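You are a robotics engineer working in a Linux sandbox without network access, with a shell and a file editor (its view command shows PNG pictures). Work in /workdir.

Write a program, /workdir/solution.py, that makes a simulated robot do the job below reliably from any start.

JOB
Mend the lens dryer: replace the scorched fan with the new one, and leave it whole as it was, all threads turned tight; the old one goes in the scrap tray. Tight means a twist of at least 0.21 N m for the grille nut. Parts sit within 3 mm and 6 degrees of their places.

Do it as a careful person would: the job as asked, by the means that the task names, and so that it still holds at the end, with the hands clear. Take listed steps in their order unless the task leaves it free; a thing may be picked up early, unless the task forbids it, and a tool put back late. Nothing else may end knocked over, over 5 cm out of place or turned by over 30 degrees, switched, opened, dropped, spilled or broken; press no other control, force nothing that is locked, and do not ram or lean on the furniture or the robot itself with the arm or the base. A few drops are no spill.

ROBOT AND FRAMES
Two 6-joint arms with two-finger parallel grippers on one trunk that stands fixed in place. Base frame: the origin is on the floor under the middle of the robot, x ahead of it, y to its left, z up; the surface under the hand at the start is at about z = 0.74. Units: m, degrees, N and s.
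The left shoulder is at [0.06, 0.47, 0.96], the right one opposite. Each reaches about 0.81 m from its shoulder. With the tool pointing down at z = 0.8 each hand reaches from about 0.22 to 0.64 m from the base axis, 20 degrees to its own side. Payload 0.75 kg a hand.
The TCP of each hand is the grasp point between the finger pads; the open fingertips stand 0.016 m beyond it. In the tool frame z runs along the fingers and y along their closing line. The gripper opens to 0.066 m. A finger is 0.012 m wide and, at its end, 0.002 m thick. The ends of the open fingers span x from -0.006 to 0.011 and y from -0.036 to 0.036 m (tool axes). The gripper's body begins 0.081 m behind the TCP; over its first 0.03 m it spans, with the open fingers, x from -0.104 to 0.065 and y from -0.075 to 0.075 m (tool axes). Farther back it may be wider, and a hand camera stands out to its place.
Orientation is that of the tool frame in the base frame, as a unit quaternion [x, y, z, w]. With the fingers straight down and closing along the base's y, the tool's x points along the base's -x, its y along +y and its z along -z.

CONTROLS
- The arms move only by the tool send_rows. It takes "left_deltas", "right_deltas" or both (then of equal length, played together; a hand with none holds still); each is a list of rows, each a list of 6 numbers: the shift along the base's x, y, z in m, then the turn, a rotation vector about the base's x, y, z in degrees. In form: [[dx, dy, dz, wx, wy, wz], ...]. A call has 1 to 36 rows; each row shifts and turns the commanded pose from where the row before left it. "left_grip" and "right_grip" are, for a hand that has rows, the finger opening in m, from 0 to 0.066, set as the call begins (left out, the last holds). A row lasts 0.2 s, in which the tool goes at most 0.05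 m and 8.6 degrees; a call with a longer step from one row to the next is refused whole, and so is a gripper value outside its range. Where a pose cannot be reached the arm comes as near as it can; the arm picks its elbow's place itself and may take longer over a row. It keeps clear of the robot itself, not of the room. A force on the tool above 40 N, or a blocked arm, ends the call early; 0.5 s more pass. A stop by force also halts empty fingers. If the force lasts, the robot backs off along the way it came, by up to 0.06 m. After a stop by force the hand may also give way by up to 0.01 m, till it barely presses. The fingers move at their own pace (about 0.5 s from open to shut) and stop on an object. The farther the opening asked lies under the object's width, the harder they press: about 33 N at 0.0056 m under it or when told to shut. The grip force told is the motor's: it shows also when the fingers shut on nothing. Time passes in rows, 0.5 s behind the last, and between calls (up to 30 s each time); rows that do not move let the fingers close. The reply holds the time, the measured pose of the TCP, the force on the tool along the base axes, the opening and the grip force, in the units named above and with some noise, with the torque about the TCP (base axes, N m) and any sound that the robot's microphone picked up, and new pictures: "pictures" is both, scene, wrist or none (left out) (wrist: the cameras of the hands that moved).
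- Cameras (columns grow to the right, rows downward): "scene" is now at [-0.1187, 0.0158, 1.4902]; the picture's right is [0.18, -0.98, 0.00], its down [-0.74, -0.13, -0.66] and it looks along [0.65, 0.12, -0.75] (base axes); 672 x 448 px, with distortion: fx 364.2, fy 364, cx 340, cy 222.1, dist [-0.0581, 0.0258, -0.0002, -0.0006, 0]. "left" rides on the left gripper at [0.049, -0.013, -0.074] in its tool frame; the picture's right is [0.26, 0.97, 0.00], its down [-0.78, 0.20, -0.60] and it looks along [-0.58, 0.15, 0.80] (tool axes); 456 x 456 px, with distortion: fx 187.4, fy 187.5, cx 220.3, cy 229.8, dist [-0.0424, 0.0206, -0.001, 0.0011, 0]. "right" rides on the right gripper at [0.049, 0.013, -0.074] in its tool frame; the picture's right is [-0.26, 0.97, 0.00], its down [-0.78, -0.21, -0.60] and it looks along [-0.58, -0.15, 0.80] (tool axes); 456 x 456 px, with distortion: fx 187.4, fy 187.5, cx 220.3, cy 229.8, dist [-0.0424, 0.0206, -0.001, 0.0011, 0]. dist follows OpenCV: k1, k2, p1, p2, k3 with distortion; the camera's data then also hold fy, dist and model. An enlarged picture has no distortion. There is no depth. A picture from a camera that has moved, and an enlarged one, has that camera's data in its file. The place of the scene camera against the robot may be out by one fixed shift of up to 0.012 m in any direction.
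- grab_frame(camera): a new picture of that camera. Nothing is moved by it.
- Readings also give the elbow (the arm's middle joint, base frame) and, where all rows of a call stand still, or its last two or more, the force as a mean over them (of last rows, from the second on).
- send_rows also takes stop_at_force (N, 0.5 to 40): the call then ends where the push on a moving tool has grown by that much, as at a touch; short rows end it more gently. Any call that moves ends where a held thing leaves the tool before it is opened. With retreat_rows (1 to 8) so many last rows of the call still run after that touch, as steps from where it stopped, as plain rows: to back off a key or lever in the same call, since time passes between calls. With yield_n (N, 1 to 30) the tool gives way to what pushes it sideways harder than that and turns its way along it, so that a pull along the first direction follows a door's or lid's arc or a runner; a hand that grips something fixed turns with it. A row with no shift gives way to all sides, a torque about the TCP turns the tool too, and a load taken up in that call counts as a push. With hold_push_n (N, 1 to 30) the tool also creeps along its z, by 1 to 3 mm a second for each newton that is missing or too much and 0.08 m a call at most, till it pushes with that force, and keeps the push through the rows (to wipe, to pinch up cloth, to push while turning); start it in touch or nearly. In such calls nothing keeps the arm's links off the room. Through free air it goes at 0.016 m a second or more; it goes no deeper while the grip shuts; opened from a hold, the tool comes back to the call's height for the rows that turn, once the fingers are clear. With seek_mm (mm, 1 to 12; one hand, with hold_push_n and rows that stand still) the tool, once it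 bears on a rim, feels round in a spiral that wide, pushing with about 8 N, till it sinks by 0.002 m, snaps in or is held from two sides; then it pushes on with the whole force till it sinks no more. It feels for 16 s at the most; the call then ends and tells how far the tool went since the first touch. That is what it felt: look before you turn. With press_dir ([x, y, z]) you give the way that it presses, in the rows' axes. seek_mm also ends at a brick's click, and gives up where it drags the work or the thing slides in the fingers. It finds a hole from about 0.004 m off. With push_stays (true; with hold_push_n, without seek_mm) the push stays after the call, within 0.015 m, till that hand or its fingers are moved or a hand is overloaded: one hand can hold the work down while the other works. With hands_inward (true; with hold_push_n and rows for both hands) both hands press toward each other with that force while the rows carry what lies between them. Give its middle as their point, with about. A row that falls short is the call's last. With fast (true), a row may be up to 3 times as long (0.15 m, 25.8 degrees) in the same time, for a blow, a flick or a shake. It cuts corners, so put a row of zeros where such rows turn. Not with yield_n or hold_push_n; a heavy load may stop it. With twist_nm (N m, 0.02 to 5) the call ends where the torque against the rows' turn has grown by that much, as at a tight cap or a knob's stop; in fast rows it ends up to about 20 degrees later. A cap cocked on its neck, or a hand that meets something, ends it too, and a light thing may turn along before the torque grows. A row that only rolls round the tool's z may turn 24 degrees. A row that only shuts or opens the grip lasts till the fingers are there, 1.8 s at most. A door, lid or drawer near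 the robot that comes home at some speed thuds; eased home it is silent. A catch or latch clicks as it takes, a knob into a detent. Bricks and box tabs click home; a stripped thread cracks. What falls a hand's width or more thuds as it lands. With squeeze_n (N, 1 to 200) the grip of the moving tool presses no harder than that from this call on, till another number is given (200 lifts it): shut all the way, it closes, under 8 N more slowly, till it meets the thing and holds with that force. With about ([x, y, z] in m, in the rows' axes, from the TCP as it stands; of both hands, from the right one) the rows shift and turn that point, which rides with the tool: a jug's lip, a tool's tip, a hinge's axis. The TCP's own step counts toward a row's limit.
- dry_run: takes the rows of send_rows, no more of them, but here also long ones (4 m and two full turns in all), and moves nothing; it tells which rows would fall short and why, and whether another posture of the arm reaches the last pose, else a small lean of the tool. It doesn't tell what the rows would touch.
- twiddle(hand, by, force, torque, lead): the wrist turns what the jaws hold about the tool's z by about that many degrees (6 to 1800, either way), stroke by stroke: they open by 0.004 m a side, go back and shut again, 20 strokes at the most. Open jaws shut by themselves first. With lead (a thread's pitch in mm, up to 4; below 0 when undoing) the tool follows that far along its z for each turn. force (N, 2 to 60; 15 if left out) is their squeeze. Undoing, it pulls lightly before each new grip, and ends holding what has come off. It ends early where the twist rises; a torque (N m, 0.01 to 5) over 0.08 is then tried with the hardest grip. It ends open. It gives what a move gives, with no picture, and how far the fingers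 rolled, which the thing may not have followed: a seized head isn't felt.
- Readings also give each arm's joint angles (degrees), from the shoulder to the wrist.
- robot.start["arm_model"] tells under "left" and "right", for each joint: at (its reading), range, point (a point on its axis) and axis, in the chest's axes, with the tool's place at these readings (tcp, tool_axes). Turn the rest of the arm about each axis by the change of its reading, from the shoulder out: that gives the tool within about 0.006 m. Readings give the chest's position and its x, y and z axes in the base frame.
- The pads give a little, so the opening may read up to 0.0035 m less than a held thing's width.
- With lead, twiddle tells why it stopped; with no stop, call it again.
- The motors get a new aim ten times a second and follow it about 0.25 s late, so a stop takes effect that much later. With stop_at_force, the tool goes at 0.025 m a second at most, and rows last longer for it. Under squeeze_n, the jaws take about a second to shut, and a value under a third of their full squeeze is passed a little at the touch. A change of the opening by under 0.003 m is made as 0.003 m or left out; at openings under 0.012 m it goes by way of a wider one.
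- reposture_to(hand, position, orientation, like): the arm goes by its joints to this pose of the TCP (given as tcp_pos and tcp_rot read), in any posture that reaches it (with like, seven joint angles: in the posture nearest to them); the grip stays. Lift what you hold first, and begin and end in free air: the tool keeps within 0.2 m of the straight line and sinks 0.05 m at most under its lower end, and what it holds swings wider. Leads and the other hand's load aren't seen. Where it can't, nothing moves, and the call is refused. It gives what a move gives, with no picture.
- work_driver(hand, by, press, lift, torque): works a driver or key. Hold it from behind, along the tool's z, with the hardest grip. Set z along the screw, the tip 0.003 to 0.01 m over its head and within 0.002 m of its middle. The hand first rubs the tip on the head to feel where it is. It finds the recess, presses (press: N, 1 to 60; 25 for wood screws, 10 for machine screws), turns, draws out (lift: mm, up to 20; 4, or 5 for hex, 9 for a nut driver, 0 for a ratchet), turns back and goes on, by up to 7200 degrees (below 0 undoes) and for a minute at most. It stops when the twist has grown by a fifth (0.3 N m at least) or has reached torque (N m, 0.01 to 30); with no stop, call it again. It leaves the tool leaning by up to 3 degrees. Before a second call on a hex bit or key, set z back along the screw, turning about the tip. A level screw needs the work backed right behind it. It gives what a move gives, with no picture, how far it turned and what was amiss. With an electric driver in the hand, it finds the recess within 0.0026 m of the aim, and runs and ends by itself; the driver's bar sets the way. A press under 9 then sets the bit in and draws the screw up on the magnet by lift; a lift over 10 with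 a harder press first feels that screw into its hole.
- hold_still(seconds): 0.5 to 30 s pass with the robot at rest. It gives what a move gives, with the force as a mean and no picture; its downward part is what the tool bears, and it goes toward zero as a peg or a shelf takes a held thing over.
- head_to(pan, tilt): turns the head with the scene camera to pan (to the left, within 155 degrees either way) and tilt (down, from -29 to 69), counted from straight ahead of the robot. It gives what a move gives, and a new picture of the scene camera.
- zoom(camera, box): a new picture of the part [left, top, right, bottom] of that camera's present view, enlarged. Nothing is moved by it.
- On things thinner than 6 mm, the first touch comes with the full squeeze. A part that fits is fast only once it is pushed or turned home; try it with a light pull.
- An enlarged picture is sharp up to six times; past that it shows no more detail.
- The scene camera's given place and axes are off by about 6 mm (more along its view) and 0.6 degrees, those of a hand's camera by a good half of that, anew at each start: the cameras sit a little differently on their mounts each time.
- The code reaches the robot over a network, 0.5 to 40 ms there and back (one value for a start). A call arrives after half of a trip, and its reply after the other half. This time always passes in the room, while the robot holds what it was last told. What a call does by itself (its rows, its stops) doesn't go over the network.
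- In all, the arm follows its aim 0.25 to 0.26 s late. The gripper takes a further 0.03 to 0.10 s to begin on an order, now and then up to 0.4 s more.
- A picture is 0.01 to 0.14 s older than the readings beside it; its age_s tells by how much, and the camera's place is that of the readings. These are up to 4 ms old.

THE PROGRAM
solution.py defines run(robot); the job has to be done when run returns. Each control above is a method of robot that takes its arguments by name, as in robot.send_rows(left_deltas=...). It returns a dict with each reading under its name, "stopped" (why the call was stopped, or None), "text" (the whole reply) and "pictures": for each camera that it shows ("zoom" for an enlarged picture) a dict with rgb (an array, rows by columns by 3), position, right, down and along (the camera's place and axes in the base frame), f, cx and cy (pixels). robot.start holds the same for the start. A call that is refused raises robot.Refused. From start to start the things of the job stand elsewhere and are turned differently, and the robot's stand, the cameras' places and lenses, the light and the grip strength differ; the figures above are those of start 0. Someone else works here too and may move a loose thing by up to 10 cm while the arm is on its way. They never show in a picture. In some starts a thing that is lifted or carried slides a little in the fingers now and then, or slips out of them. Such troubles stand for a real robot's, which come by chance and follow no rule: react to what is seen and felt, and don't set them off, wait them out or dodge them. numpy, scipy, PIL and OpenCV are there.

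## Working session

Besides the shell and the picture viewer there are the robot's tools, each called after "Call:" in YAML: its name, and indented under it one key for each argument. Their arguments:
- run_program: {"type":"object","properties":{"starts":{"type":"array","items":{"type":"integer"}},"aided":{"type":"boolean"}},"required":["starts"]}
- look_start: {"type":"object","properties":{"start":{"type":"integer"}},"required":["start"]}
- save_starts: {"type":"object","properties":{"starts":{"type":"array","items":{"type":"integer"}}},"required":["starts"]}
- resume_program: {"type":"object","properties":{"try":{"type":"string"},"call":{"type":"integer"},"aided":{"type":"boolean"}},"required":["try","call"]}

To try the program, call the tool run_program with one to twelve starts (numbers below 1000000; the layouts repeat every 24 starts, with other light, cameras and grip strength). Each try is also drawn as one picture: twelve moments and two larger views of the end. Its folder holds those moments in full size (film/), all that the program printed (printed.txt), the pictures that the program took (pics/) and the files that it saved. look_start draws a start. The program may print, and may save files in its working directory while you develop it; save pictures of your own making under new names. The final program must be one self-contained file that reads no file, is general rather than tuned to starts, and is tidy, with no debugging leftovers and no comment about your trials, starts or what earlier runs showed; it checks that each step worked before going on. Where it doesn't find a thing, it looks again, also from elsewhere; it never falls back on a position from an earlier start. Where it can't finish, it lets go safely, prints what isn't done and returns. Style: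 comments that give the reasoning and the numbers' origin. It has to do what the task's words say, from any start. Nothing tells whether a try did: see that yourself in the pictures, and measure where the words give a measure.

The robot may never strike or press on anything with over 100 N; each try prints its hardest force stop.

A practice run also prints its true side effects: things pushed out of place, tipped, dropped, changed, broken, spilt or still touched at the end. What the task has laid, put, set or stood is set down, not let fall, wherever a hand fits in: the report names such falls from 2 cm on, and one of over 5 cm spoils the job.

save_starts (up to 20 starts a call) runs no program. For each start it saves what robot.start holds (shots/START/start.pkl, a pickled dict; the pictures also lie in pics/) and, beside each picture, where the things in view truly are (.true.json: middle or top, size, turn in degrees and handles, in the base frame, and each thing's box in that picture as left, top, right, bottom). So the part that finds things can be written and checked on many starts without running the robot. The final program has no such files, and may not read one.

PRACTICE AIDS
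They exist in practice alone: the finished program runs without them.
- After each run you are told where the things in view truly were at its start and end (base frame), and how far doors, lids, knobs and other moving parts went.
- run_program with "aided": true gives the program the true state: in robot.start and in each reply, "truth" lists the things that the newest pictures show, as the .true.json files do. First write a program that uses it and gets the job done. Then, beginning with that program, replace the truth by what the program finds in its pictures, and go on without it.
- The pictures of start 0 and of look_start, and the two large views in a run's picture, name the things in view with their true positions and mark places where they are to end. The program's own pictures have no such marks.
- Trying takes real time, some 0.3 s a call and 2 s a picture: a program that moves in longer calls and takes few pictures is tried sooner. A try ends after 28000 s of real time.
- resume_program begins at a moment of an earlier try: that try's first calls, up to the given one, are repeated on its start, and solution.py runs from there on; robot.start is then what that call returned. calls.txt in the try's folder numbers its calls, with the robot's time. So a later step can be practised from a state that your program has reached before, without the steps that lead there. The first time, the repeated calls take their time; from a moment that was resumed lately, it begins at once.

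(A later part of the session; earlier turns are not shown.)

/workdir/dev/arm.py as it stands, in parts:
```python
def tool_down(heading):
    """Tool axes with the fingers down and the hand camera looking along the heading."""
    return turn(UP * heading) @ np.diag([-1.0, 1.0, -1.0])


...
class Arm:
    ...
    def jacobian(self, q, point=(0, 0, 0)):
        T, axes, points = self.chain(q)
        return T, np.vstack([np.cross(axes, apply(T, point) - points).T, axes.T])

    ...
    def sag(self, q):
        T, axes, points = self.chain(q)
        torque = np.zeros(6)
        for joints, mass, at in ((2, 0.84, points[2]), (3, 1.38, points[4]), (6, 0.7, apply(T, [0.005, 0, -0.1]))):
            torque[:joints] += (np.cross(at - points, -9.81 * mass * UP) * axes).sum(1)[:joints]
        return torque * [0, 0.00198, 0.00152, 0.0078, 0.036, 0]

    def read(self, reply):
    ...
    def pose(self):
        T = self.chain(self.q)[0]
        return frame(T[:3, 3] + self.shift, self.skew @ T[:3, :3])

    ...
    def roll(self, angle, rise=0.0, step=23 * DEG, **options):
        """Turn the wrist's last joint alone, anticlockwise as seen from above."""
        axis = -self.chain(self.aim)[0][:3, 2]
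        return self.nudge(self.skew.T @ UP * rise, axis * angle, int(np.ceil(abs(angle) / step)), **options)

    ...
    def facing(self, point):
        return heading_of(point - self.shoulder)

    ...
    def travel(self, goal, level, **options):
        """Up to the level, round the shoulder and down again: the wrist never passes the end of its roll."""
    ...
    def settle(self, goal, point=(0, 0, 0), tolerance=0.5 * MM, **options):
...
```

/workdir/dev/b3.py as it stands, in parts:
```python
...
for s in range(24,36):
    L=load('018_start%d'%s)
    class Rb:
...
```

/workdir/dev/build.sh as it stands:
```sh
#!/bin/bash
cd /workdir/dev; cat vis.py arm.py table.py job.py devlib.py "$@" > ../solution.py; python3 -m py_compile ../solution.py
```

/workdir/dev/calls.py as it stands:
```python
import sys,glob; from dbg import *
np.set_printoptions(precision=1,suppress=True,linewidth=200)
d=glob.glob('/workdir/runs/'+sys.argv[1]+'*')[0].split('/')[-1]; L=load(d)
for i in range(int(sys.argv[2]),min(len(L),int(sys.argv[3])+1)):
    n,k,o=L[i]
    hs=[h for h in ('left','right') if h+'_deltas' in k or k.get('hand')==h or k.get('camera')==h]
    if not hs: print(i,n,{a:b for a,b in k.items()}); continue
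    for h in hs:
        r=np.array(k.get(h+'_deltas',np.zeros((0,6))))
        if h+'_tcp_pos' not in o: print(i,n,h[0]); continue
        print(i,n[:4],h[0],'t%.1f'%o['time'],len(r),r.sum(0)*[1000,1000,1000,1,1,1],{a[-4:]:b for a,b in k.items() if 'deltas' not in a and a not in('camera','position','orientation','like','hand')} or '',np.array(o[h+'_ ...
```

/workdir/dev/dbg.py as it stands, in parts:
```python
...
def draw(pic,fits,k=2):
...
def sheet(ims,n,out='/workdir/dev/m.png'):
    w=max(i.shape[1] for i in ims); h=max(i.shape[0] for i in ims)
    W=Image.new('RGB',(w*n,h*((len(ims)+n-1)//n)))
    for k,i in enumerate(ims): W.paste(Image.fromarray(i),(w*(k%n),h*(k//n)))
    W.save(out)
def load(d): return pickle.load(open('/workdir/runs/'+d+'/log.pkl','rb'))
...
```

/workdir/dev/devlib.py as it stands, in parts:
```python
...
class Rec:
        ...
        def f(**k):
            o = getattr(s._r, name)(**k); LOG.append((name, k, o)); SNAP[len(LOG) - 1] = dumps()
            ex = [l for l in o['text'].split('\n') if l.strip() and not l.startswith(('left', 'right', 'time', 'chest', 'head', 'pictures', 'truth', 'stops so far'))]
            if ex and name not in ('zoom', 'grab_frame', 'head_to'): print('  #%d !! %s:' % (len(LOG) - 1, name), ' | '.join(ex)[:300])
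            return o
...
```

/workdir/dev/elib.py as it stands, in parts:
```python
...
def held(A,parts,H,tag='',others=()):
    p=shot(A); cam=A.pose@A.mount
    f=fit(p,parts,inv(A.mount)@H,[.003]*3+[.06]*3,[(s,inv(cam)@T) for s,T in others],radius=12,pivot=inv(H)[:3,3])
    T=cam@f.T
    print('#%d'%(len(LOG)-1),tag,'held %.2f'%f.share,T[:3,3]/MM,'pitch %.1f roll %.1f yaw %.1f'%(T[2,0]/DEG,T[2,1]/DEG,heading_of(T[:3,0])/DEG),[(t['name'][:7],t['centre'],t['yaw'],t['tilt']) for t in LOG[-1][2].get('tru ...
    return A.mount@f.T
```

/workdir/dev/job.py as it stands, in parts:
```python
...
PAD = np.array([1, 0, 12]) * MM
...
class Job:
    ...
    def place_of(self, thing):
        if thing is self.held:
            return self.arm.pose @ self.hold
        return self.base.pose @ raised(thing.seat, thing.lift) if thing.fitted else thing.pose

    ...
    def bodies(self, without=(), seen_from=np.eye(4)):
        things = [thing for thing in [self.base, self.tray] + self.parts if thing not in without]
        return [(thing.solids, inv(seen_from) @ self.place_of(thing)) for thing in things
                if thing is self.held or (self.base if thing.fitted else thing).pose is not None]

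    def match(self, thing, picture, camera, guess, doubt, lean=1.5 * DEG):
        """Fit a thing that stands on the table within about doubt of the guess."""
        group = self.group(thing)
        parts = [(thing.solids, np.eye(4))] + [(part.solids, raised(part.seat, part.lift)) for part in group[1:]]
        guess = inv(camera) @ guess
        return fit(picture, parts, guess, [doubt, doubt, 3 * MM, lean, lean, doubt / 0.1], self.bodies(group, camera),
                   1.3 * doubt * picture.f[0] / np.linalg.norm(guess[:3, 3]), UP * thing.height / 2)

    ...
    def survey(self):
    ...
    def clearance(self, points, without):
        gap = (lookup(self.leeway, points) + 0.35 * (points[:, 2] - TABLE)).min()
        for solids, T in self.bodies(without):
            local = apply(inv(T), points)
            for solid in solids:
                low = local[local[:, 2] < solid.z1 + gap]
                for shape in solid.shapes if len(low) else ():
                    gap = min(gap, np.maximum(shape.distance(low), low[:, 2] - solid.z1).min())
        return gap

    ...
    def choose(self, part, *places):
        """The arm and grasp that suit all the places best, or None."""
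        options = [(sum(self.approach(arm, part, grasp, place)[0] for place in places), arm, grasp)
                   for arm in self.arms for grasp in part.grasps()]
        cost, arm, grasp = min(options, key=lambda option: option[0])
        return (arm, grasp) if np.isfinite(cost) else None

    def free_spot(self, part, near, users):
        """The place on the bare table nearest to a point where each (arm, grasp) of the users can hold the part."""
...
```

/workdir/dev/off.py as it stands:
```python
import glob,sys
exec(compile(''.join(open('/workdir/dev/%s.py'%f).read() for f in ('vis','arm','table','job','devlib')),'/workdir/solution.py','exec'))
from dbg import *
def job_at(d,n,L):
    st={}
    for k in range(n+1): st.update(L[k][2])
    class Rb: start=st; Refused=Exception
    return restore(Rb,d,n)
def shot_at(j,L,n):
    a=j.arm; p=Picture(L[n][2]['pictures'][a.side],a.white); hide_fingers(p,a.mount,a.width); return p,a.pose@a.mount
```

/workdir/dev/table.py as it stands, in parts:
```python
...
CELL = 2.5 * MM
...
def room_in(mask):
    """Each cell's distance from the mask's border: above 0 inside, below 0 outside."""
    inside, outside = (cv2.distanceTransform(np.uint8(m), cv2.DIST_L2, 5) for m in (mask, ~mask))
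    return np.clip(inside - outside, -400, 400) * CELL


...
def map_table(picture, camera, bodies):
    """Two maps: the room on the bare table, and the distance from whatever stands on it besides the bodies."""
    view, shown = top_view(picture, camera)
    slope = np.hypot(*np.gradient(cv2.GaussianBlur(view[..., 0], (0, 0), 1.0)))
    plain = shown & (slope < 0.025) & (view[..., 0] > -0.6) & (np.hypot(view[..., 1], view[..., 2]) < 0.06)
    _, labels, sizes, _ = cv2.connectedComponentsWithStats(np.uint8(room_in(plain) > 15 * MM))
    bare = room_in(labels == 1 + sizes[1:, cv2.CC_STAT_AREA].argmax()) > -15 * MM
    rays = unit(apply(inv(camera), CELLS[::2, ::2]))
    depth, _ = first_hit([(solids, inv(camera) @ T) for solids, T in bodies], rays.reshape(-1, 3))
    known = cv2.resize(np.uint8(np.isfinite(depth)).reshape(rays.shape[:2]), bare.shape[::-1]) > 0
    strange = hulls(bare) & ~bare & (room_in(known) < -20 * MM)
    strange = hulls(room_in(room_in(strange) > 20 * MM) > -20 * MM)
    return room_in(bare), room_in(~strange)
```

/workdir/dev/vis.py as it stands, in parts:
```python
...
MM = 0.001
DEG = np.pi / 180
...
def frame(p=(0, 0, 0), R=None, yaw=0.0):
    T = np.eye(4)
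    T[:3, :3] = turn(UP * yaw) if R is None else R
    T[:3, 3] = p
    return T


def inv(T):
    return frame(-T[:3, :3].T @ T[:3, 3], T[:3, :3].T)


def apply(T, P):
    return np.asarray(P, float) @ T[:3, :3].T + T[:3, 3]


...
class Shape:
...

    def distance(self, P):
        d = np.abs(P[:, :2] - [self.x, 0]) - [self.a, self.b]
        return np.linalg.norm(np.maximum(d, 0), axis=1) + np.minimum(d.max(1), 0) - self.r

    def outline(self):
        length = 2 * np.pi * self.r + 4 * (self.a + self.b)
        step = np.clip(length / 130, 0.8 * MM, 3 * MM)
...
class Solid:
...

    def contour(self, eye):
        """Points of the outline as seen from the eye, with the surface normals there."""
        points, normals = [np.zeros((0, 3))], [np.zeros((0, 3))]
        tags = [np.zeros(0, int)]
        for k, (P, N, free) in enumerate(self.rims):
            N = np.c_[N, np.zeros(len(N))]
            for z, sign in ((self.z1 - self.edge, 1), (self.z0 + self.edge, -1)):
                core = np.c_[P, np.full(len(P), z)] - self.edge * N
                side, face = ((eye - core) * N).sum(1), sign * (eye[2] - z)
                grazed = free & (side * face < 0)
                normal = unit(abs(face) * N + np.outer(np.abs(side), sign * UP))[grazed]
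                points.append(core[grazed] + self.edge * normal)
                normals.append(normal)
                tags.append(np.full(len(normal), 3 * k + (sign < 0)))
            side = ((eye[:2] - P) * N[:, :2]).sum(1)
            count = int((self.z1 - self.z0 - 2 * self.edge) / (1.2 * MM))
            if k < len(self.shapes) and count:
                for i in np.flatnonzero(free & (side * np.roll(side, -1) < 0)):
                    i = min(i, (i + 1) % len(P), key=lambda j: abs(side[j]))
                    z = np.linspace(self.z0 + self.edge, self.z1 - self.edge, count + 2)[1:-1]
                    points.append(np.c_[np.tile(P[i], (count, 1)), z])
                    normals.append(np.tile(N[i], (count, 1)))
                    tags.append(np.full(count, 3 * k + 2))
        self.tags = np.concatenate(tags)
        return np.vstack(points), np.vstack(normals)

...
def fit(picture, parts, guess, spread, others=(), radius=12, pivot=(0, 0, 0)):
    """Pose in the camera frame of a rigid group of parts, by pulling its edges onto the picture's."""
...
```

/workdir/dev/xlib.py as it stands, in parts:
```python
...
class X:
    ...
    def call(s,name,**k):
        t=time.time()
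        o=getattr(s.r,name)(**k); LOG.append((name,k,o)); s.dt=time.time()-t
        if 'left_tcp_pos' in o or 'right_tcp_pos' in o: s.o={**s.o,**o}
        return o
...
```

View /workdir/dev/m.png

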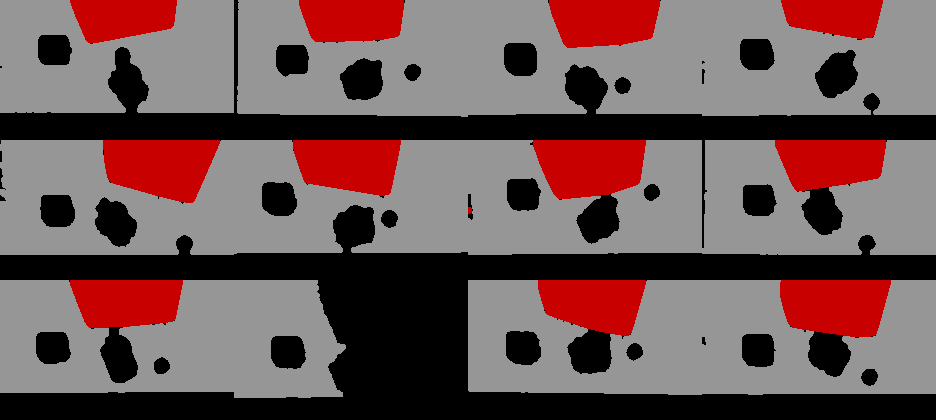

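```bash
cd /workdir/dev && python3 - <<'E'
s=open('table.py').read()
s=s.replace("room_in(labels == 1 + sizes[1:, cv2.CC_STAT_AREA].argmax())","room_in((labels > 0) & (sizes[labels, cv2.CC_STAT_AREA] * CELL ** 2 > 0.02))")
open('table.py','w').write(s)
E
./build.sh
cat > b4.py <<'E'
from off import *
def note(*a): pass
for s in range(24,36):
    L=load('018_start%d'%s)
    class Rb:
        start=L[0][2]
        def head_to(**k): return L[3][2]
    j=Job(Rb)
    for a in j.arms: a.parked=True; a.registered=True
    j.survey(); t=time.time(); out=[]
    try:
        for p in j.nuts+j.plates[::-1]:
            a,g=j.choose(p,j.place_of(p)); T=j.free_spot(p,j.base.pose[:3,3],[(a,g)]); p.fitted=False; p.pose=T
            out.append('%s(%d,%d)'%(a.side[0],*(T[:2,3]/MM)))
        for p,pl in ((j.old,j.tray.pose),(j.new,j.base.pose@j.new.seat)):
            a,g=j.choose(p,j.place_of(p),pl); out.append('%s lean %.0f'%(a.side[0],np.arccos(-g[2,2])/DEG)); p.fitted=False; p.pose=pl
    except Exception as e: out.append(repr(e))
    print(s,'%.1fs'%(time.time()-t),*out)
E
python3 b4.py
```

```text
find dryer (np.int64(360), np.float64(0.86))
find scrap tray (np.int64(120), np.float64(0.87))
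find new fan (np.int64(98), np.float64(1.0))
24 2.4s r(420,-140) l(300,99) r(530,-130) r(330,-240) r(470,-280) TypeError('cannot unpack non-iterable NoneType object')
find dryer (np.int64(479), np.float64(0.97))
find scrap tray (np.int64(127), np.float64(0.93))
find new fan (np.int64(119), np.float64(1.0))
25 2.4s r(270,-110) l(340,119) l(500,129) l(340,249) l(360,429) TypeError('cannot unpack non-iterable NoneType object')
find dryer (np.int64(412), np.float64(0.91))
find scrap tray (np.int64(119), np.float64(0.88))
find new fan (np.int64(130), np.float64(1.0))
26 2.3s r(450,-80) l(290,159) r(500,-180) r(310,-290) r(510,-330) TypeError('cannot unpack non-iterable NoneType object')
find dryer (np.int64(541), np.float64(0.97))
find scrap tray (np.int64(122), np.float64(0.9))
find new fan (np.int64(126), np.float64(0.95))
27 2.4s r(280,-100) r(290,49) r(420,-260) r(540,-230) r(330,-370) TypeError('cannot unpack non-iterable NoneType object')
find dryer (np.int64(417), np.float64(0.95))
find scrap tray (np.int64(119), np.float64(0.87))
find new fan (np.int64(128), np.float64(0.97))
28 2.4s r(460,-70) l(290,149) r(360,-160) r(400,-290) r(420,-430) TypeError('cannot unpack non-iterable NoneType object')
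find dryer (np.int64(470), np.float64(0.98))
find scrap tray (np.int64(116), np.float64(0.85))
find new fan (np.int64(123), np.float64(1.0))
29 2.3s r(290,-130) l(310,159) l(460,179) l(350,269) l(340,459) TypeError('cannot unpack non-iterable NoneType object')
find dryer (np.int64(480), np.float64(0.95))
find scrap tray (np.int64(106), np.float64(0.78))
find new fan (np.int64(119), np.float64(1.0))
30 2.3s r(290,-140) l(340,109) l(420,179) l(300,229) l(360,359) TypeError('cannot unpack non-iterable NoneType object')
find dryer (np.int64(417), np.float64(0.96))
find scrap tray (np.int64(120), np.float64(0.88))
find new fan (np.int64(130), np.float64(0.98))
31 2.2s r(490,-100) l(330,109) r(410,-200) r(510,-300) r(350,-340) TypeError('cannot unpack non-iterable NoneType object')
find dryer (np.int64(411), np.float64(0.94))
find scrap tray (np.int64(132), np.float64(0.97))
find new fan (np.int64(129), np.float64(0.98))
32 2.5s r(450,-90) l(350,149) r(480,-250) r(340,-360) r(590,-340) TypeError('cannot unpack non-iterable NoneType object')
find dryer (np.int64(475), np.float64(0.97))
find scrap tray (np.int64(129), np.float64(0.96))
find new fan (np.int64(132), np.float64(1.0))
33 2.3s r(280,-110) l(280,169) l(440,179) l(300,259) l(600,269) TypeError('cannot unpack non-iterable NoneType object')
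find dryer (np.int64(504), np.float64(0.95))
find scrap tray (np.int64(121), np.float64(0.89))
find new fan (np.int64(119), np.float64(0.99))
34 2.5s r(290,-80) l(280,59) l(320,189) l(520,169) l(620,339) TypeError('cannot unpack non-iterable NoneType object')
find dryer (np.int64(450), np.float64(0.91))
find scrap tray (np.int64(119), np.float64(0.87))
find new fan (np.int64(132), np.float64(1.0))
35 2.5s r(280,9) l(310,79) r(440,-230) r(490,-360) r(310,-360) TypeError('cannot unpack non-iterable NoneType object')
```

```bash
cd /workdir/dev && python3 - <<'E'
s=open('job.py').read()
s=s.replace('''                for shape in solid.shapes if len(low) else ():
                    gap = min(gap, np.maximum(shape.distance(low), low[:, 2] - solid.z1).min())
''','''                if len(low):
                    gap = min(gap, solid.distance(low).min())
''')
open('job.py','w').write(s)
s=open('vis.py').read()
s=s.replace('''    def contour(self, eye):''','''    def distance(self, P):
        """How far points lie beside or above the solid."""
        beside = np.min([shape.distance(P) for shape in self.shapes], 0)
        return np.max([beside, P[:, 2] - self.z1] + [-hole.distance(P) for hole in self.holes], 0)

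    def contour(self, eye):''')
open('vis.py','w').write(s)
E
sed -i 's/^def note(\*a): pass/import off; off.note=lambda *a:0/' b4.py; python3 b4.py | cut -c1-4,60-; ./build.sh
```

```text
24 2,-280) l lean 0 l lean 20
25 2429) l lean 0 r lean 0
26 2,-330) l lean 0 r lean 0
27 2,-370) l lean 10 r lean 0
28 2,-430) l lean 0 r lean 0
29 2459) l lean 0 r lean 0
30 2359) l lean 5 r lean 0
31 20,-340) l lean 0 r lean 5
32 2,-340) l lean 0 r lean 0
33 2269) l lean 0 r lean 0
34 29) l lean 0 r lean 0
35 260) l lean 5 r lean 0
```

Call:
run_program:
  starts: [29,26]
  aided: true

```text
start 29: the program ran to its end; ended at 172 s after 109 calls; force stops 0; side effects: none; picture: runs/019_start29/film.png
truly, at the start (base frame, m): dryer base middle [0.34, 0.012, 0.795], turned -79.0 degrees; new fan middle [0.401, -0.159, 0.752], turned 111.0 degrees; fan shroud middle [0.34, 0.012, 0.794], turned -79.0 degrees; heater plate middle [0.34, 0.012, 0.815], turned -79.0 degrees; top grille middle [0.34, 0.012, 0.83], turned -79.0 degrees; grille nut middle [0.328, 0.071, 0.845], turned -79.0 degrees; grille nut middle [0.352, -0.047, 0.845], turned -79.0 degrees; scrap top [0.497, 0.39, 0.744], turned -90.0 degrees; leaflet middle [0.65, 0.039, 0.873], turned -99.0 degrees
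truly, at the end (base frame, m): dryer base middle [0.34, 0.001, 0.795], turned -83.0 degrees; new fan middle [0.401, -0.159, 0.752], turned 111.0 degrees; fan shroud middle [0.339, 0.001, 0.794], turned -83.0 degrees; heater plate middle [0.339, 0.001, 0.815], turned -83.0 degrees; top grille middle [0.339, 0.001, 0.83], turned -83.0 degrees; grille nut middle [0.333, 0.061, 0.845], turned -83.0 degrees; grille nut middle [0.347, -0.058, 0.851], turned 141.0 degrees; scrap top [0.497, 0.39, 0.744], turned -90.0 degrees; leaflet middle [0.65, 0.039, 0.873], turned -99.0 degrees; scrap tray middle [0.497, 0.39, 0.752], turned -90.0 degrees
truly, parts that move: yellow show sunglasses left temple turns from 88 (shut) to 0 (open) degrees: -0 at the start, -0 to -0 on the way, -0 at the end; yellow show sunglasses right temple turns from 88 (shut) to 0 (open) degrees: 0 at the start, 0 to 0 on the way, 0 at the end; teal show sunglasses left temple turns from 88 (shut) to 0 (open) degrees: -0 at the start, -0 to -0 on the way, -0 at the end

start 26: the program ran to its end; ended at 163 s after 102 calls; force stops 0; side effects: none; picture: runs/019_start26/film.png
truly, at the start (base frame, m): dryer base middle [0.339, 0.016, 0.795], turned -118.0 degrees; new fan middle [0.37, -0.16, 0.752], turned 104.0 degrees; fan shroud middle [0.339, 0.016, 0.794], turned -118.0 degrees; heater plate middle [0.339, 0.016, 0.815], turned -118.0 degrees; top grille middle [0.339, 0.016, 0.83], turned -118.0 degrees; grille nut middle [0.367, 0.07, 0.845], turned -118.0 degrees; grille nut middle [0.311, -0.037, 0.845], turned -118.0 degrees; scrap top [0.497, 0.34, 0.744], turned -90.0 degrees; scrap tray middle [0.497, 0.34, 0.752], turned -90.0 degrees; leaflet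 middle [0.682, -0.082, 0.873], turned -84.0 degrees
truly, at the end (base frame, m): dryer base middle [0.336, 0.015, 0.795], turned -116.0 degrees; new fan middle [0.37, -0.16, 0.752], turned 104.0 degrees; fan shroud middle [0.335, 0.015, 0.794], turned -116.0 degrees; heater plate middle [0.335, 0.015, 0.815], turned -116.0 degrees; top grille middle [0.335, 0.015, 0.83], turned -116.0 degrees; grille nut middle [0.362, 0.069, 0.845], turned -116.0 degrees; grille nut middle [0.31, -0.039, 0.851], turned 106.0 degrees; scrap top [0.497, 0.34, 0.744], turned -90.0 degrees; scrap tray middle [0.497, 0.34, 0.752], turned -90.0 degrees; leaflet middle [0.682, -0.082, 0.873], turned -84.0 degrees
truly, parts that move: yellow show sunglasses left temple turns from 88 (shut) to 0 (open) degrees: -0 at the start, -0 to -0 on the way, -0 at the end; yellow show sunglasses right temple turns from 88 (shut) to 0 (open) degrees: 0 at the start, 0 to 0 on the way, 0 at the end; teal show sunglasses left temple turns from 88 (shut) to 0 (open) degrees: -0 at the start, -0 to -0 on the way, -0 at the end
```

```bash
cd /workdir/runs; cut -c1-140 019_start29/out.txt | head -42; grep -E "lift|turned" 019_start26/out.txt | cut -c1-110| head -18
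```

```text
find dryer (np.int64(468), np.float64(0.98))
find scrap tray (np.int64(130), np.float64(0.95))
find new fan (np.int64(122), np.float64(1.0))
   #5 see dryer 0.75/320 [345.6   0.9  -2.5] y99.2 tilt [-3.3  1.0]  true [340.0  12.0 795.0] y-79.0 t0
   #8 see dryer 0.98/389 [339.9   7.5  -0.7] y105.6 tilt [0.4 0.4]  true [340.0  12.0 795.0] y-79.0 t0
#8 STEP unscrew grille nut t22
   #10 see dryer 0.79/225 [344.5  14.2   0.5] y100.6 tilt [ 0.4 -0.6]  true [340.0  12.0 795.0] y-79.0 t0
   #13 see dryer 0.91/236 [343.3  13.1  -0.5] y100.9 tilt [0.1 0.3]  true [340.0  12.0 795.0] y-79.0 t0
      lift 0.03 (0.93)
   #18 turned r [354.9 -45.7 859.7] tilt [0.3 0.7] az -143.0 F [1.5 1.5 4.1] Tz -0.07 w 25.8
   #21 see dryer 0.92/226 [344.7  13.5   1.0] y100.2 tilt [-0.1 -0.1]  true [340.0  12.0 795.0] y-79.0 t0
      lift 0.30 (0.94)
   #26 turned r [352.1 -47.5 862.5] tilt [-0.4 -0.6] az -143.2 F [-1.1 -1.6  4.0] Tz -0.12 w 25.8
   #29 see dryer 0.92/230 [344.4  11.4  -0.9] y98.0 tilt [0.0 0.2]  true [339.0  10.0 795.0] y-80.0 t0
      lift 0.74 (0.97)
   #32 turned r [349.6 -55.6 862.0] tilt [-0.6 -1.3] az -143.8 F [1.4 2.3 1.4] Tz -0.13 w 25.8
   #35 see dryer 0.92/217 [344.6   6.0   1.2] y97.3 tilt [ 0.3 -0.2]  true [340.0   4.0 795.0] y-81.0 t0
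      lift 1.17 (0.95)
   #40 turned r [347.7 -56.8 863.5] tilt [-0.6 -0.3] az -143.5 F [-0.7  0.4  0.1] Tz -0.11 w 25.8
   #43 see dryer 0.85/215 [344.3   2.1   0.3] y95.5 tilt [-0.3  1.2]  true [339.0   2.0 795.0] y-83.0 t0
      lift 1.49 (0.96)
   #50 turned r [349.1 -57.1 865.6] tilt [ 0.2 -0.3] az -143.7 F [-0.1 -1.5  3.5] Tz -0.17 w 25.8
   #53 see dryer 0.83/191 [343.2   3.2   0.8] y94.9 tilt [ 0.8 -0.0]  true [339.0   2.0 795.0] y-83.0 t0
      lift 1.58 (0.98)
   #56 turned r [347.1 -58.4 865.0] tilt [-0.2 -0.5] az -143.5 F [0.8 2.3 7.2] Tz -0.09 w 25.8
   #59 see dryer 0.83/189 [345.6   2.5   0.3] y93.1 tilt [0.1 0.5]  true [339.0   2.0 795.0] y-83.0 t0
      lift 1.66 (0.93)
   #67 turned r [348.4 -58.4 864.2] tilt [-0.2  0.2] az -143.6 F [-0.1  0.4  2.5] Tz -0.05 w 25.8
   #70 see dryer 0.82/187 [346.3   2.3   0.8] y92.2 tilt [0.3 0.1]  true [340.0   2.0 795.0] y-83.0 t0
      lift 1.73 (0.97)
   #75 turned r [348.9 -57.4 863.1] tilt [0.4 0.7] az -143.5 F [2.7 5.4 1.7] Tz -0.04 w 26.2
   #78 see dryer 0.83/186 [345.1   1.5  -0.7] y92.6 tilt [0.1 0.5]  true [340.0   2.0 795.0] y-83.0 t0
      lift 1.79 (0.98)
   #81 turned r [348.1 -58.5 863.9] tilt [0.2 1.1] az -143.9 F [-1.1 -1.7 -1.2] Tz -0.04 w 27.5
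   #84 see dryer 0.82/191 [345.7   2.4   0.1] y92.7 tilt [-0.3 -0.5]  true [340.0   2.0 795.0] y-83.0 t0
      lift 1.85 (0.98)
   #91 turned r [347.6 -58.8 864.5] tilt [-0.3  0.5] az -143.8 F [ 4.0  5.2 -0.1] Tz -0.03 w 27.5
   #94 see dryer 0.82/188 [345.1   1.3  -0.3] y93.0 tilt [0.2 0.2]  true [340.0   1.0 795.0] y-83.0 t0
      lift 1.93 (0.98)
   #101 turned r [347.5 -58.8 863.3] tilt [ 0.3 -0.3] az -143.9 F [1.8 1.5 0.9] Tz -0.12 w 27.9
   #104 see dryer 0.79/178 [345.4   2.8   0.5] y93.0 tilt [ 0.1 -0.3]  true [340.0   1.0 795.0] y-83.0 t0
      lift 2.00 (0.94)
      lift 0.18 (0.99)
   #18 turned r [309.8 -31.9 861.7] tilt [-0.2 -0.3] az -138.0 F [0.5 3.6 7.3] Tz -0.10 w 25.7
      lift 0.39 (0.97)
   #25 turned r [308.1 -34.0 861.8] tilt [-0.5 -0.4] az -138.3 F [-1.1 -0.3  4.2] Tz -0.05 w 26.1
      lift 0.53 (0.95)
   #36 turned r [307.5 -35.4 861.7] tilt [-0.4  0.2] az -138.8 F [-1.6 -1.0  3.5] Tz -0.10 w 25.7
      lift 0.64 (0.92)
   #43 turned r [308.9 -34.4 864.1] tilt [0.0 0.1] az -138.1 F [1.3 2.1 3.1] Tz -0.09 w 25.7
      lift 0.72 (0.95)
   #50 turned r [306.5 -36.2 864.1] tilt [ 0.7 -0.5] az -138.6 F [0.0 0.0 3.1] Tz -0.11 w 25.7
      lift 0.80 (0.95)
   #58 turned r [308.2 -35.5 864.4] tilt [-0.4  0.1] az -138.1 F [2.6 4.5 5.0] Tz -0.09 w 25.7
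      lift 0.86 (0.88)
   #64 turned r [306.8 -37.6 865.6] tilt [-0.7  0.2] az -139.0 F [1.8 3.8 3.7] Tz -0.06 w 26.1
      lift 0.93 (0.87)
   #69 turned r [307.4 -37.1 864.9] tilt [-0.1  1.1] az -139.0 F [ 3.0  5.3 -0.5] Tz -0.03 w 26.1
      lift 0.98 (0.90)
   #76 turned r [306.6 -37.2 864.8] tilt [ 0.3 -0.1] az -138.3 F [ 0.5 -1.6  1.7] Tz -0.07 w 27.4
```

```bash
cd /workdir/dev; python3 calls.py 019_start29 21 42 | cut -c1-190; cat > v.py <<'E'
from off import *
# v.py RUN thing call...: redraw the fit of a logged look
d=glob.glob('/workdir/runs/'+sys.argv[1]+'*')[0].split('/')[-1]; L=load(d); ims=[]
for n in map(int,sys.argv[3:]):
    j=job_at(d,n,L); p,cam=shot_at(j,L,n); th=eval('j.'+sys.argv[2]); fs=[]
    if j.held:
        fs.append(fit(p,[(j.held.solids,np.eye(4))],inv(j.arm.mount)@j.hold,[2*MM]*3+[2*DEG]*3,j.bodies([j.held],cam),pivot=apply(inv(j.hold),PAD)))
    if th is not j.held and th.pose is not None: fs.append(j.match(th,p,cam,th.pose,8*MM))
    print(n,[(round(f.share,2),int(f.count),(np.sqrt(np.diag(f.cov))/([MM]*3+[DEG]*3)).round(2).tolist()) for f in fs]); ims.append(draw(p,fs,1))
sheet(ims,min(3,len(ims)))
E
python3 v.py 019_start29 base 13 35 70
```

```text
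21 grab_frame r
22 send r t42.5 1 [ 0.8 -2.5 -0.  -0.7 -0.2 -1.7]  [353.4 -50.7 859. ] F [2.9, 3.9, 0.6] T [0.07, -0.01, 0.01] w50.0 q6 157.9 
23 send r t43.5 2 [ 2.   1.1  8.5  0.4 -0.2  0.6]  [352.8 -52.9 860.7] F [-2.8, -2.7, -3.8] T [0.1, 0.01, 0.0] w50.0 q6 158.0 
24 send r t44.2 1 [-0.1  1.2  0.   0.3  0.   0.6]  [352.9 -51.6 861.4] F [-0.6, -0.6, -1.7] T [-0.07, 0.05, -0.09] w50.0 q6 157.3 
25 send r t45.1 1 [0. 0. 0. 0. 0. 0.] {'ze_n': 200, 'grip': 0.0} [353.5 -51.3 861.5] F [0.7, 1.8, 0.3] T [-0.27, -0.2, -0.09] w27.2 q6 157.0 
26 send r t48.7 15 [  0.    0.    0.9  -3.3  -8.2 323.9]  [350.3 -52.7 862.5] F [-1.1, -1.6, 4.0] T [-0.09, 0.05, -0.12] w25.8 q6 -166.1 
27 send r t49.6 1 [0. 0. 0. 0. 0. 0.] {'ze_n': 200, 'grip': 0.05} [351.3 -50.7 862.4] F [-0.9, -1.1, -1.5] T [-0.11, 0.02, -0.06] w50.0 q6 -166.8 
28 send r t53.1 15 [   0.     0.     0.     3.3    8.2 -323.9]  [353.4 -49.1 864.3] F [4.9, 6.8, 0.0] T [-0.04, 0.1, 0.04] w50.0 q6 156.5 
29 grab_frame r
30 send r t54.5 3 [-4.6 -5.2  0.  -0.6  0.1 -0.5]  [350.5 -54.6 860.2] F [6.3, 8.6, -1.8] T [0.01, -0.06, 0.09] w50.0 q6 157.1 
31 send r t55.9 1 [0. 0. 0. 0. 0. 0.] {'ze_n': 200, 'grip': 0.0} [350.7 -55.1 860.3] F [4.1, 7.2, 0.1] T [-0.03, -0.07, 0.1] w27.2 q6 157.6 
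32 send r t59.5 15 [  0.    0.    0.9  -2.8  -4.6 324. ]  [347.8 -60.8 861.3] F [1.4, 2.3, 1.4] T [-0.26, -0.18, -0.13] w25.8 q6 -165.5 
33 send r t60.4 1 [0. 0. 0. 0. 0. 0.] {'ze_n': 200, 'grip': 0.05} [348.3 -57.8 861.5] F [0.7, 2.4, -1.8] T [-0.09, 0.05, -0.06] w50.0 q6 -166.1 
34 send r t63.9 15 [   0.     0.     0.     2.8    4.6 -324. ]  [350.6 -54.9 865.7] F [4.5, 6.8, -1.0] T [-0.05, 0.09, 0.03] w50.0 q6 157.2 
35 grab_frame r
36 send r t65.0 2 [ 2.4 -7.6  0.   0.4  0.5 -0.6]  [351. -62. 863.] F [6.0, 9.8, -1.9] T [-0.11, 0.02, -0.1] w50.0 q6 157.5 
37 send r t65.8 1 [-0.8  2.1  0.1  0.6  0.2  0.7]  [349.8 -59.8 863. ] F [3.9, 6.9, -2.0] T [-0.1, -0.02, -0.05] w50.0 q6 156.6 
38 send r t66.5 1 [ 1.2 -0.4 -0.  -0.1 -0.3 -0.2]  [350.7 -60.1 863.1] F [3.7, 5.4, -2.2] T [0.08, 0.01, -0.04] w50.0 q6 156.6 
39 send r t67.4 1 [0. 0. 0. 0. 0. 0.] {'ze_n': 200, 'grip': 0.0} [351.  -59.9 863.1] F [1.5, 2.5, -0.1] T [0.16, -0.01, 0.12] w27.2 q6 156.7 
40 send r t71.0 15 [  0.    0.    0.9  -0.8  -9.6 323.9]  [346.2 -62.1 863.8] F [-0.7, 0.4, 0.1] T [-0.21, -0.01, -0.11] w25.8 q6 -166.4 
41 send r t72.1 1 [0. 0. 0. 0. 0. 0.] {'ze_n': 200, 'grip': 0.05} [350.1 -62.9 864.5] F [-1.0, -0.2, -2.2] T [-0.1, 0.01, -0.05] w50.0 q6 -167.1 
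42 send r t75.7 15 [   0.     0.     0.     0.8    9.6 -323.9]  [350.2 -62.2 866.2] F [-0.6, 1.0, -2.1] T [-0.04, 0.08, 0.08] w50.0 q6 155.8 
13 [(np.float64(0.91), 236, [0.18, 0.2, 0.24, 0.27, 0.31, 0.27])]
35 [(np.float64(0.92), 217, [0.21, 0.26, 0.26, 0.31, 0.41, 0.37])]
70 [(np.float64(0.82), 187, [0.26, 0.33, 0.29, 0.36, 0.47, 0.47])]
```

View /workdir/dev/m.png

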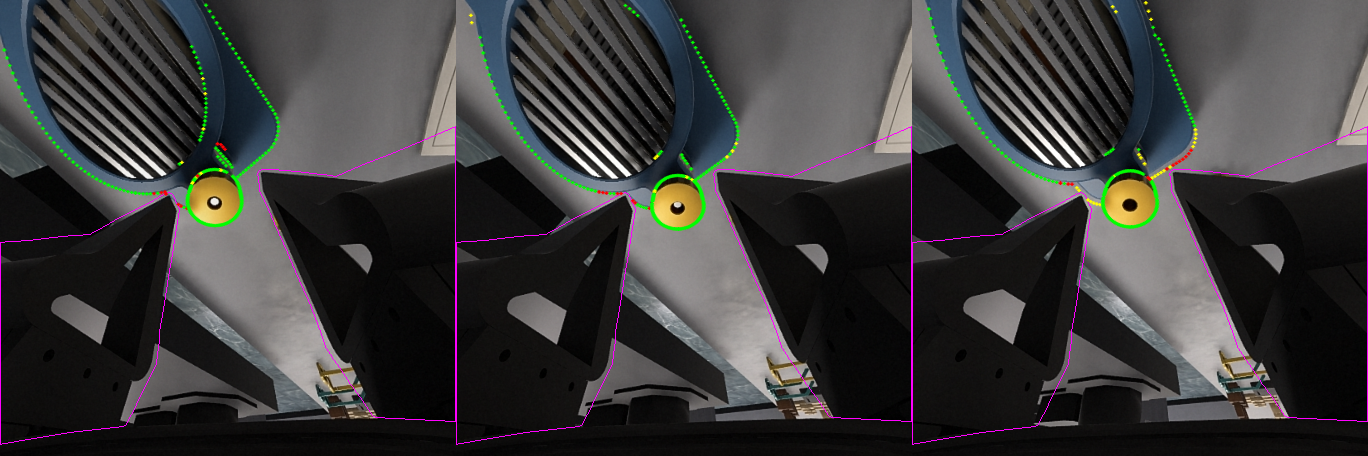

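```bash
cd /workdir/dev; cat > jl.py <<'E'
from off import *
np.set_printoptions(precision=2,formatter={'float':lambda x:'%5.2f'%x})
d=glob.glob('/workdir/runs/'+sys.argv[1]+'*')[0].split('/')[-1]; L=load(d)
S=pickle.load(open('/workdir/runs/%s/snap.pkl'%d,'rb'))
j=job_at(d,int(sys.argv[2]),L); last=None
for n in range(int(sys.argv[2]),int(sys.argv[3])+1):
    if L[n][0]!='send_rows': continue
    s=pickle.loads(S[n]); i=0 if 'left_deltas' in L[n][1] else 1; a=j.arms[i]; a.__dict__.update(s['arms'][i]); a.read(L[n][2])
    T,J=a.jacobian(a.q); tau=J.T@np.r_[a.force,a.torque]
    if last is not None: print(n,'daim',((a.aim-last[0])/DEG)[:5],'%4.0f'%((a.aim-last[0])[5]/DEG),'dq',((a.q-last[1])/DEG)[:5],'lead',(a.aim-a.q+a.sag(a.q))/DEG,'tau',tau[:5],'w%.0f'%(a.width/MM))
    last=a.aim.copy(),a.q.copy()
print(a.q/DEG,a.sag(a.q)/DEG)
E
python3 jl.py 019_start29 11 58
```

```text
12 daim [ 0.13  1.35  1.18  0.01 -2.20]   -1 dq [ 0.16  1.29  1.57  0.07 -2.72] lead [ 0.38  0.82 -0.13 -0.47  0.88 -0.10] tau [ 0.04 -0.82 -0.21  0.06  0.16] w50
14 daim [ 0.00  0.00  0.00  0.81  0.14]   -0 dq [ 0.03  0.14 -0.01  0.53  0.18] lead [ 0.36  0.68 -0.12 -0.20  0.82 -0.26] tau [ 0.02 -0.50  0.94 -0.02  0.93] w50
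15 daim [ 0.00  0.00  0.00 -0.43 -0.15]   -0 dq [ 0.01  0.19 -0.00 -0.15  0.50] lead [ 0.35  0.49 -0.12 -0.48  0.16 -0.32] tau [ 0.02  0.16  1.56  0.10  1.20] w50
16 daim [ 0.00  0.00  0.00 -0.08 -0.74]   -0 dq [ 0.02  0.05 -0.08 -0.24 -0.55] lead [ 0.33  0.44 -0.04 -0.32 -0.01  0.07] tau [-0.49  0.75  1.90 -0.11  1.27] w50
17 daim [ 0.00  0.00  0.00  0.00  0.00]    0 dq [-0.00  0.00  0.01  0.01 -0.21] lead [ 0.34  0.44 -0.05 -0.32  0.20  0.38] tau [-0.44 -1.43 -0.72 -0.24  0.19] w26
18 daim [ 0.01 -0.06 -0.07 -0.03  0.13] -324 dq [ 0.12 -0.06  0.07 -0.19 -0.22] lead [ 0.23  0.43 -0.19 -0.15  0.56 -0.80] tau [-0.26 -2.27 -1.75  0.06 -0.38] w26
19 daim [ 0.00  0.00  0.00  0.00  0.00]    0 dq [ 0.03 -0.03  0.18  0.10 -0.41] lead [ 0.20  0.46 -0.37 -0.25  0.98 -0.10] tau [ 0.33 -0.34 -0.39  0.10 -0.21] w50
20 daim [-0.01  0.01 -0.01  0.03  0.01]  324 dq [ 0.03  0.14 -0.57  0.19  0.70] lead [ 0.16  0.32  0.20 -0.42  0.27  1.07] tau [ 0.64 -0.33 -0.38  0.19 -0.11] w50
22 daim [ 0.00  0.00  0.00 -0.63  0.44]    2 dq [ 0.02  0.00  0.13 -0.52 -0.08] lead [ 0.14  0.32  0.07 -0.52  0.79  0.56] tau [-0.06 -0.86 -1.70  0.01 -1.03] w50
23 daim [-0.14 -0.48 -0.85  0.10  0.85]   -1 dq [-0.02  0.05 -0.42 -0.18  1.23] lead [ 0.02 -0.21 -0.36 -0.24  0.40 -0.26] tau [ 0.38  2.24  2.14  0.19  0.68] w50
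24 daim [ 0.00  0.00  0.00  0.23 -0.26]   -1 dq [-0.02 -0.04 -0.10  0.27 -0.15] lead [ 0.04 -0.17 -0.27 -0.29  0.30 -0.18] tau [-0.01  1.04  0.81  0.05  0.25] w50
25 daim [ 0.00  0.00  0.00  0.00  0.00]    0 dq [-0.05  0.01 -0.03  0.02 -0.10] lead [ 0.09 -0.18 -0.24 -0.31  0.40  0.10] tau [ 0.15 -0.23 -0.54 -0.18 -0.27] w27
26 daim [ 0.01 -0.06 -0.07 -0.03  0.13] -324 dq [ 0.27 -0.14  0.05 -0.18  0.85] lead [-0.17 -0.10 -0.37 -0.15 -0.34 -0.81] tau [-0.13 -1.74 -0.43  0.03  0.51] w26
27 daim [ 0.00  0.00  0.00  0.00  0.00]    0 dq [ 0.00  0.02 -0.03  0.10 -0.65] lead [-0.17 -0.12 -0.34 -0.25  0.32 -0.09] tau [-0.00  1.01  0.95 -0.01  0.38] w50
28 daim [-0.01  0.01 -0.01  0.03  0.01]  324 dq [-0.16 -0.04 -0.30  0.18 -0.26] lead [-0.03 -0.08 -0.04 -0.41  0.60  0.62] tau [-0.03 -0.71 -2.41  0.03 -1.58] w50
30 daim [ 0.20 -1.02  1.79 -0.32 -0.20]    1 dq [-0.01 -0.26  1.29 -0.20 -0.02] lead [ 0.19 -0.85  0.45 -0.52  0.40  0.82] tau [-0.03 -0.19 -2.77 -0.10 -2.18] w50
31 daim [ 0.00  0.00  0.00  0.00  0.00]    0 dq [ 0.01 -0.05  0.07 -0.17 -0.02] lead [ 0.19 -0.80  0.38 -0.35  0.42  0.29] tau [ 0.49 -0.89 -2.54  0.05 -1.66] w27
32 daim [ 0.01 -0.06 -0.07 -0.03  0.13] -324 dq [ 0.04 -0.57  0.84 -0.35  0.82] lead [ 0.16 -0.30 -0.53 -0.02 -0.29 -0.58] tau [-0.04 -0.86 -1.09 -0.20 -0.42] w26
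33 daim [ 0.00  0.00  0.00  0.00  0.00]    0 dq [-0.00 -0.02 -0.00  0.41 -0.78] lead [ 0.16 -0.28 -0.53 -0.43  0.50  0.03] tau [ 0.34  0.78 -0.12  0.16 -0.38] w50
34 daim [-0.01  0.00 -0.01  0.03  0.01]  324 dq [ 0.04 -0.02 -0.82 -0.18  0.19] lead [ 0.11 -0.24  0.28 -0.24  0.34  0.70] tau [ 0.14 -0.17 -2.07  0.08 -1.54] w50
36 daim [-0.97 -0.98  1.73  0.67 -0.76]   -1 dq [-0.78 -0.62  1.67  0.72 -0.62] lead [-0.08 -0.62  0.34 -0.29  0.18 -0.13] tau [ 0.31 -0.06 -2.87  0.16 -2.19] w50
37 daim [ 0.00  0.00  0.00  0.58 -0.36]   -1 dq [ 0.03 -0.02  0.02  0.60 -0.31] lead [-0.11 -0.60  0.32 -0.31  0.13 -0.10] tau [ 0.35  0.31 -1.78  0.12 -1.51] w50
38 daim [ 0.00  0.00  0.00 -0.37 -0.12]    0 dq [-0.03 -0.01  0.00 -0.19 -0.09] lead [-0.08 -0.59  0.31 -0.49  0.10  0.25] tau [ 0.01  0.41 -1.44  0.10 -1.37] w50
39 daim [ 0.00  0.00  0.00  0.00  0.00]    0 dq [ 0.02 -0.04  0.08 -0.09 -0.19] lead [-0.10 -0.55  0.23 -0.40  0.30  0.16] tau [ 0.23 -0.37 -0.99  0.09 -0.71] w27
40 daim [ 0.01 -0.06 -0.07 -0.03  0.13] -324 dq [ 0.39 -0.38  0.52 -0.25  0.67] lead [-0.49 -0.24 -0.36 -0.17 -0.26 -0.72] tau [ 0.29  0.12  0.16  0.07  0.18] w26
41 daim [ 0.00  0.00  0.00  0.00  0.00]    0 dq [-0.47 -0.01 -0.11  0.18 -0.27] lead [-0.01 -0.23 -0.25 -0.35  0.02 -0.01] tau [ 0.30  1.26  0.93  0.09  0.23] w50
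42 daim [-0.01  0.01 -0.01  0.03  0.01]  324 dq [-0.01 -0.03 -0.28  0.12  0.22] lead [-0.02 -0.19  0.02 -0.45 -0.20  1.05] tau [ 0.62  1.09  0.53  0.20 -0.01] w50
44 daim [ 1.18  1.07 -0.68 -1.48  0.74]    2 dq [ 0.60 -0.03 -0.08 -1.10  0.20] lead [ 0.57  0.91 -0.57 -0.83  0.35  0.71] tau [-0.44  0.65  2.50 -0.15  1.66] w50
45 daim [ 0.00  0.00  0.00  0.69  0.25]   -1 dq [ 0.11  0.01 -0.02 -0.11  0.18] lead [ 0.46  0.90 -0.55 -0.02  0.41 -0.42] tau [ 0.40  0.50  1.79  0.13  1.15] w50
46 daim [ 0.00  0.00  0.00  0.05  0.08]   -1 dq [ 0.07  0.03 -0.04  0.34 -0.02] lead [ 0.38  0.87 -0.52 -0.31  0.51  0.01] tau [-0.07  0.35  1.32 -0.00  0.84] w50
47 daim [ 0.00  0.00  0.00 -0.56  0.10]    1 dq [-0.00  0.01  0.00 -0.12  0.19] lead [ 0.38  0.86 -0.52 -0.76  0.41  0.81] tau [ 0.15  0.36  1.01  0.06  0.69] w50
48 daim [ 0.00  0.00  0.00 -0.34 -0.09]    1 dq [ 0.00  0.00 -0.09 -0.51  0.23] lead [ 0.38  0.86 -0.43 -0.59  0.09  0.46] tau [-0.45  0.69  2.46 -0.16  1.59] w50
49 daim [ 0.00  0.00  0.00  0.00  0.00]    0 dq [ 0.08  0.03 -0.07 -0.20  0.11] lead [ 0.31  0.83 -0.35 -0.39 -0.02  0.18] tau [-0.16  0.28  1.93  0.11  1.39] w27
50 daim [ 0.01 -0.06 -0.07 -0.03  0.13] -324 dq [ 0.20  0.14 -0.29 -0.22  0.17] lead [ 0.12  0.63 -0.13 -0.19 -0.06 -0.31] tau [-0.56 -1.77 -0.72 -0.06  0.13] w26
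51 daim [ 0.00  0.00  0.00  0.00  0.00]    0 dq [-0.00 -0.03 -0.00  0.00 -0.39] lead [ 0.13  0.66 -0.13 -0.20  0.34 -0.02] tau [ 0.06  0.11  0.21  0.09  0.16] w50
52 daim [-0.01  0.00 -0.01  0.03  0.01]  324 dq [ 0.08  0.10 -0.31  0.12  0.38] lead [ 0.04  0.57  0.17 -0.30 -0.04  0.55] tau [ 0.11 -0.37 -0.11 -0.06  0.12] w50
54 daim [-0.74  0.44 -0.21  0.85  0.56]   -1 dq [-0.48 -0.00  0.06  0.58  0.17] lead [-0.23  1.01 -0.10 -0.03  0.35 -0.20] tau [ 0.18 -0.44  0.73  0.03  0.75] w50
55 daim [ 0.00  0.00  0.00  0.00  0.00]    0 dq [-0.09  0.15 -0.01  0.23  0.24] lead [-0.14  0.86 -0.09 -0.26  0.10 -0.01] tau [ 0.45  0.98  2.50 -0.01  1.52] w27
56 daim [ 0.01 -0.06 -0.07 -0.03  0.13] -324 dq [ 0.20  0.06 -0.25 -0.10  0.71] lead [-0.33  0.74  0.08 -0.18 -0.49 -0.58] tau [ 0.24 -3.81 -2.69 -0.07 -0.42] w26
57 daim [ 0.00  0.00  0.00  0.00  0.00]    0 dq [-0.20  0.00  0.01 -0.01 -0.61] lead [-0.12  0.74  0.07 -0.17  0.13 -0.09] tau [ 0.05 -0.80 -1.17  0.06 -0.52] w50
58 daim [-0.01  0.01 -0.01  0.03  0.01]  324 dq [-0.13  0.10 -0.11  0.19  0.10] lead [-0.01  0.64  0.17 -0.35  0.03  1.10] tau [ 0.25 -0.89 -1.41  0.02 -0.69] w50
[54.47 35.93 73.80  0.50 72.09 156.39] [ 0.00  1.38  0.50 -0.01  0.02  0.00]
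```

```bash
cd /workdir/dev; cat > e13.py <<'E'
def main(robot):
    np.set_printoptions(formatter={'float':lambda x:'%5.2f'%x})
    a=Arm(robot,'right'); P=np.array([.5,-.17,.862])
    G=frame(P,tool_down(a.facing(P)-162*DEG))
    a.travel(G,.9); a.settle(G,tolerance=.001)
    def s(t): print(t,'q6 %4.0f'%(a.q[5]/DEG),(a.pose[:3,3]-P)/MM,'lead',(a.aim-a.q+a.sag(a.q))/DEG,'t%.1f'%a.reply['time'])
    s('start')
    for step in (23,23,15,8):
        a.roll(324*DEG,step=step*DEG); s('fwd %2d'%step); a.roll(-324*DEG,step=step*DEG); s('bck %2d'%step)
    for w in (1,-1):
        for k in range(6): a.roll(w*54*DEG); s('part  ')
E
./build.sh e13.py
```

```text
(no output)
```

Call:
run_program:
  starts: [29]
  aided: true

```text
start 29: the program ran to its end; ended at 31 s after 8 calls; force stops 0; side effects: none; picture: runs/020_start29/film.png
truly, at the start (base frame, m): dryer base middle [0.34, 0.012, 0.795], turned -79.0 degrees; new fan middle [0.401, -0.159, 0.752], turned 111.0 degrees; fan shroud middle [0.34, 0.012, 0.794], turned -79.0 degrees; heater plate middle [0.34, 0.012, 0.815], turned -79.0 degrees; top grille middle [0.34, 0.012, 0.83], turned -79.0 degrees; grille nut middle [0.328, 0.071, 0.845], turned -79.0 degrees; grille nut middle [0.352, -0.047, 0.845], turned -79.0 degrees; scrap top [0.497, 0.39, 0.744], turned -90.0 degrees; leaflet middle [0.65, 0.039, 0.873], turned -99.0 degrees
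truly, at the end (base frame, m): dryer base middle [0.34, 0.012, 0.795], turned -79.0 degrees; new fan middle [0.401, -0.159, 0.752], turned 111.0 degrees; fan shroud middle [0.34, 0.012, 0.794], turned -79.0 degrees; heater plate middle [0.34, 0.012, 0.815], turned -79.0 degrees; top grille middle [0.34, 0.012, 0.83], turned -79.0 degrees; grille nut middle [0.328, 0.071, 0.845], turned -79.0 degrees; grille nut middle [0.352, -0.047, 0.845], turned -79.0 degrees; scrap top [0.497, 0.39, 0.744], turned -90.0 degrees; leaflet middle [0.65, 0.039, 0.873], turned -99.0 degrees; scrap tray middle [0.497, 0.39, 0.752], turned -90.0 degrees
```

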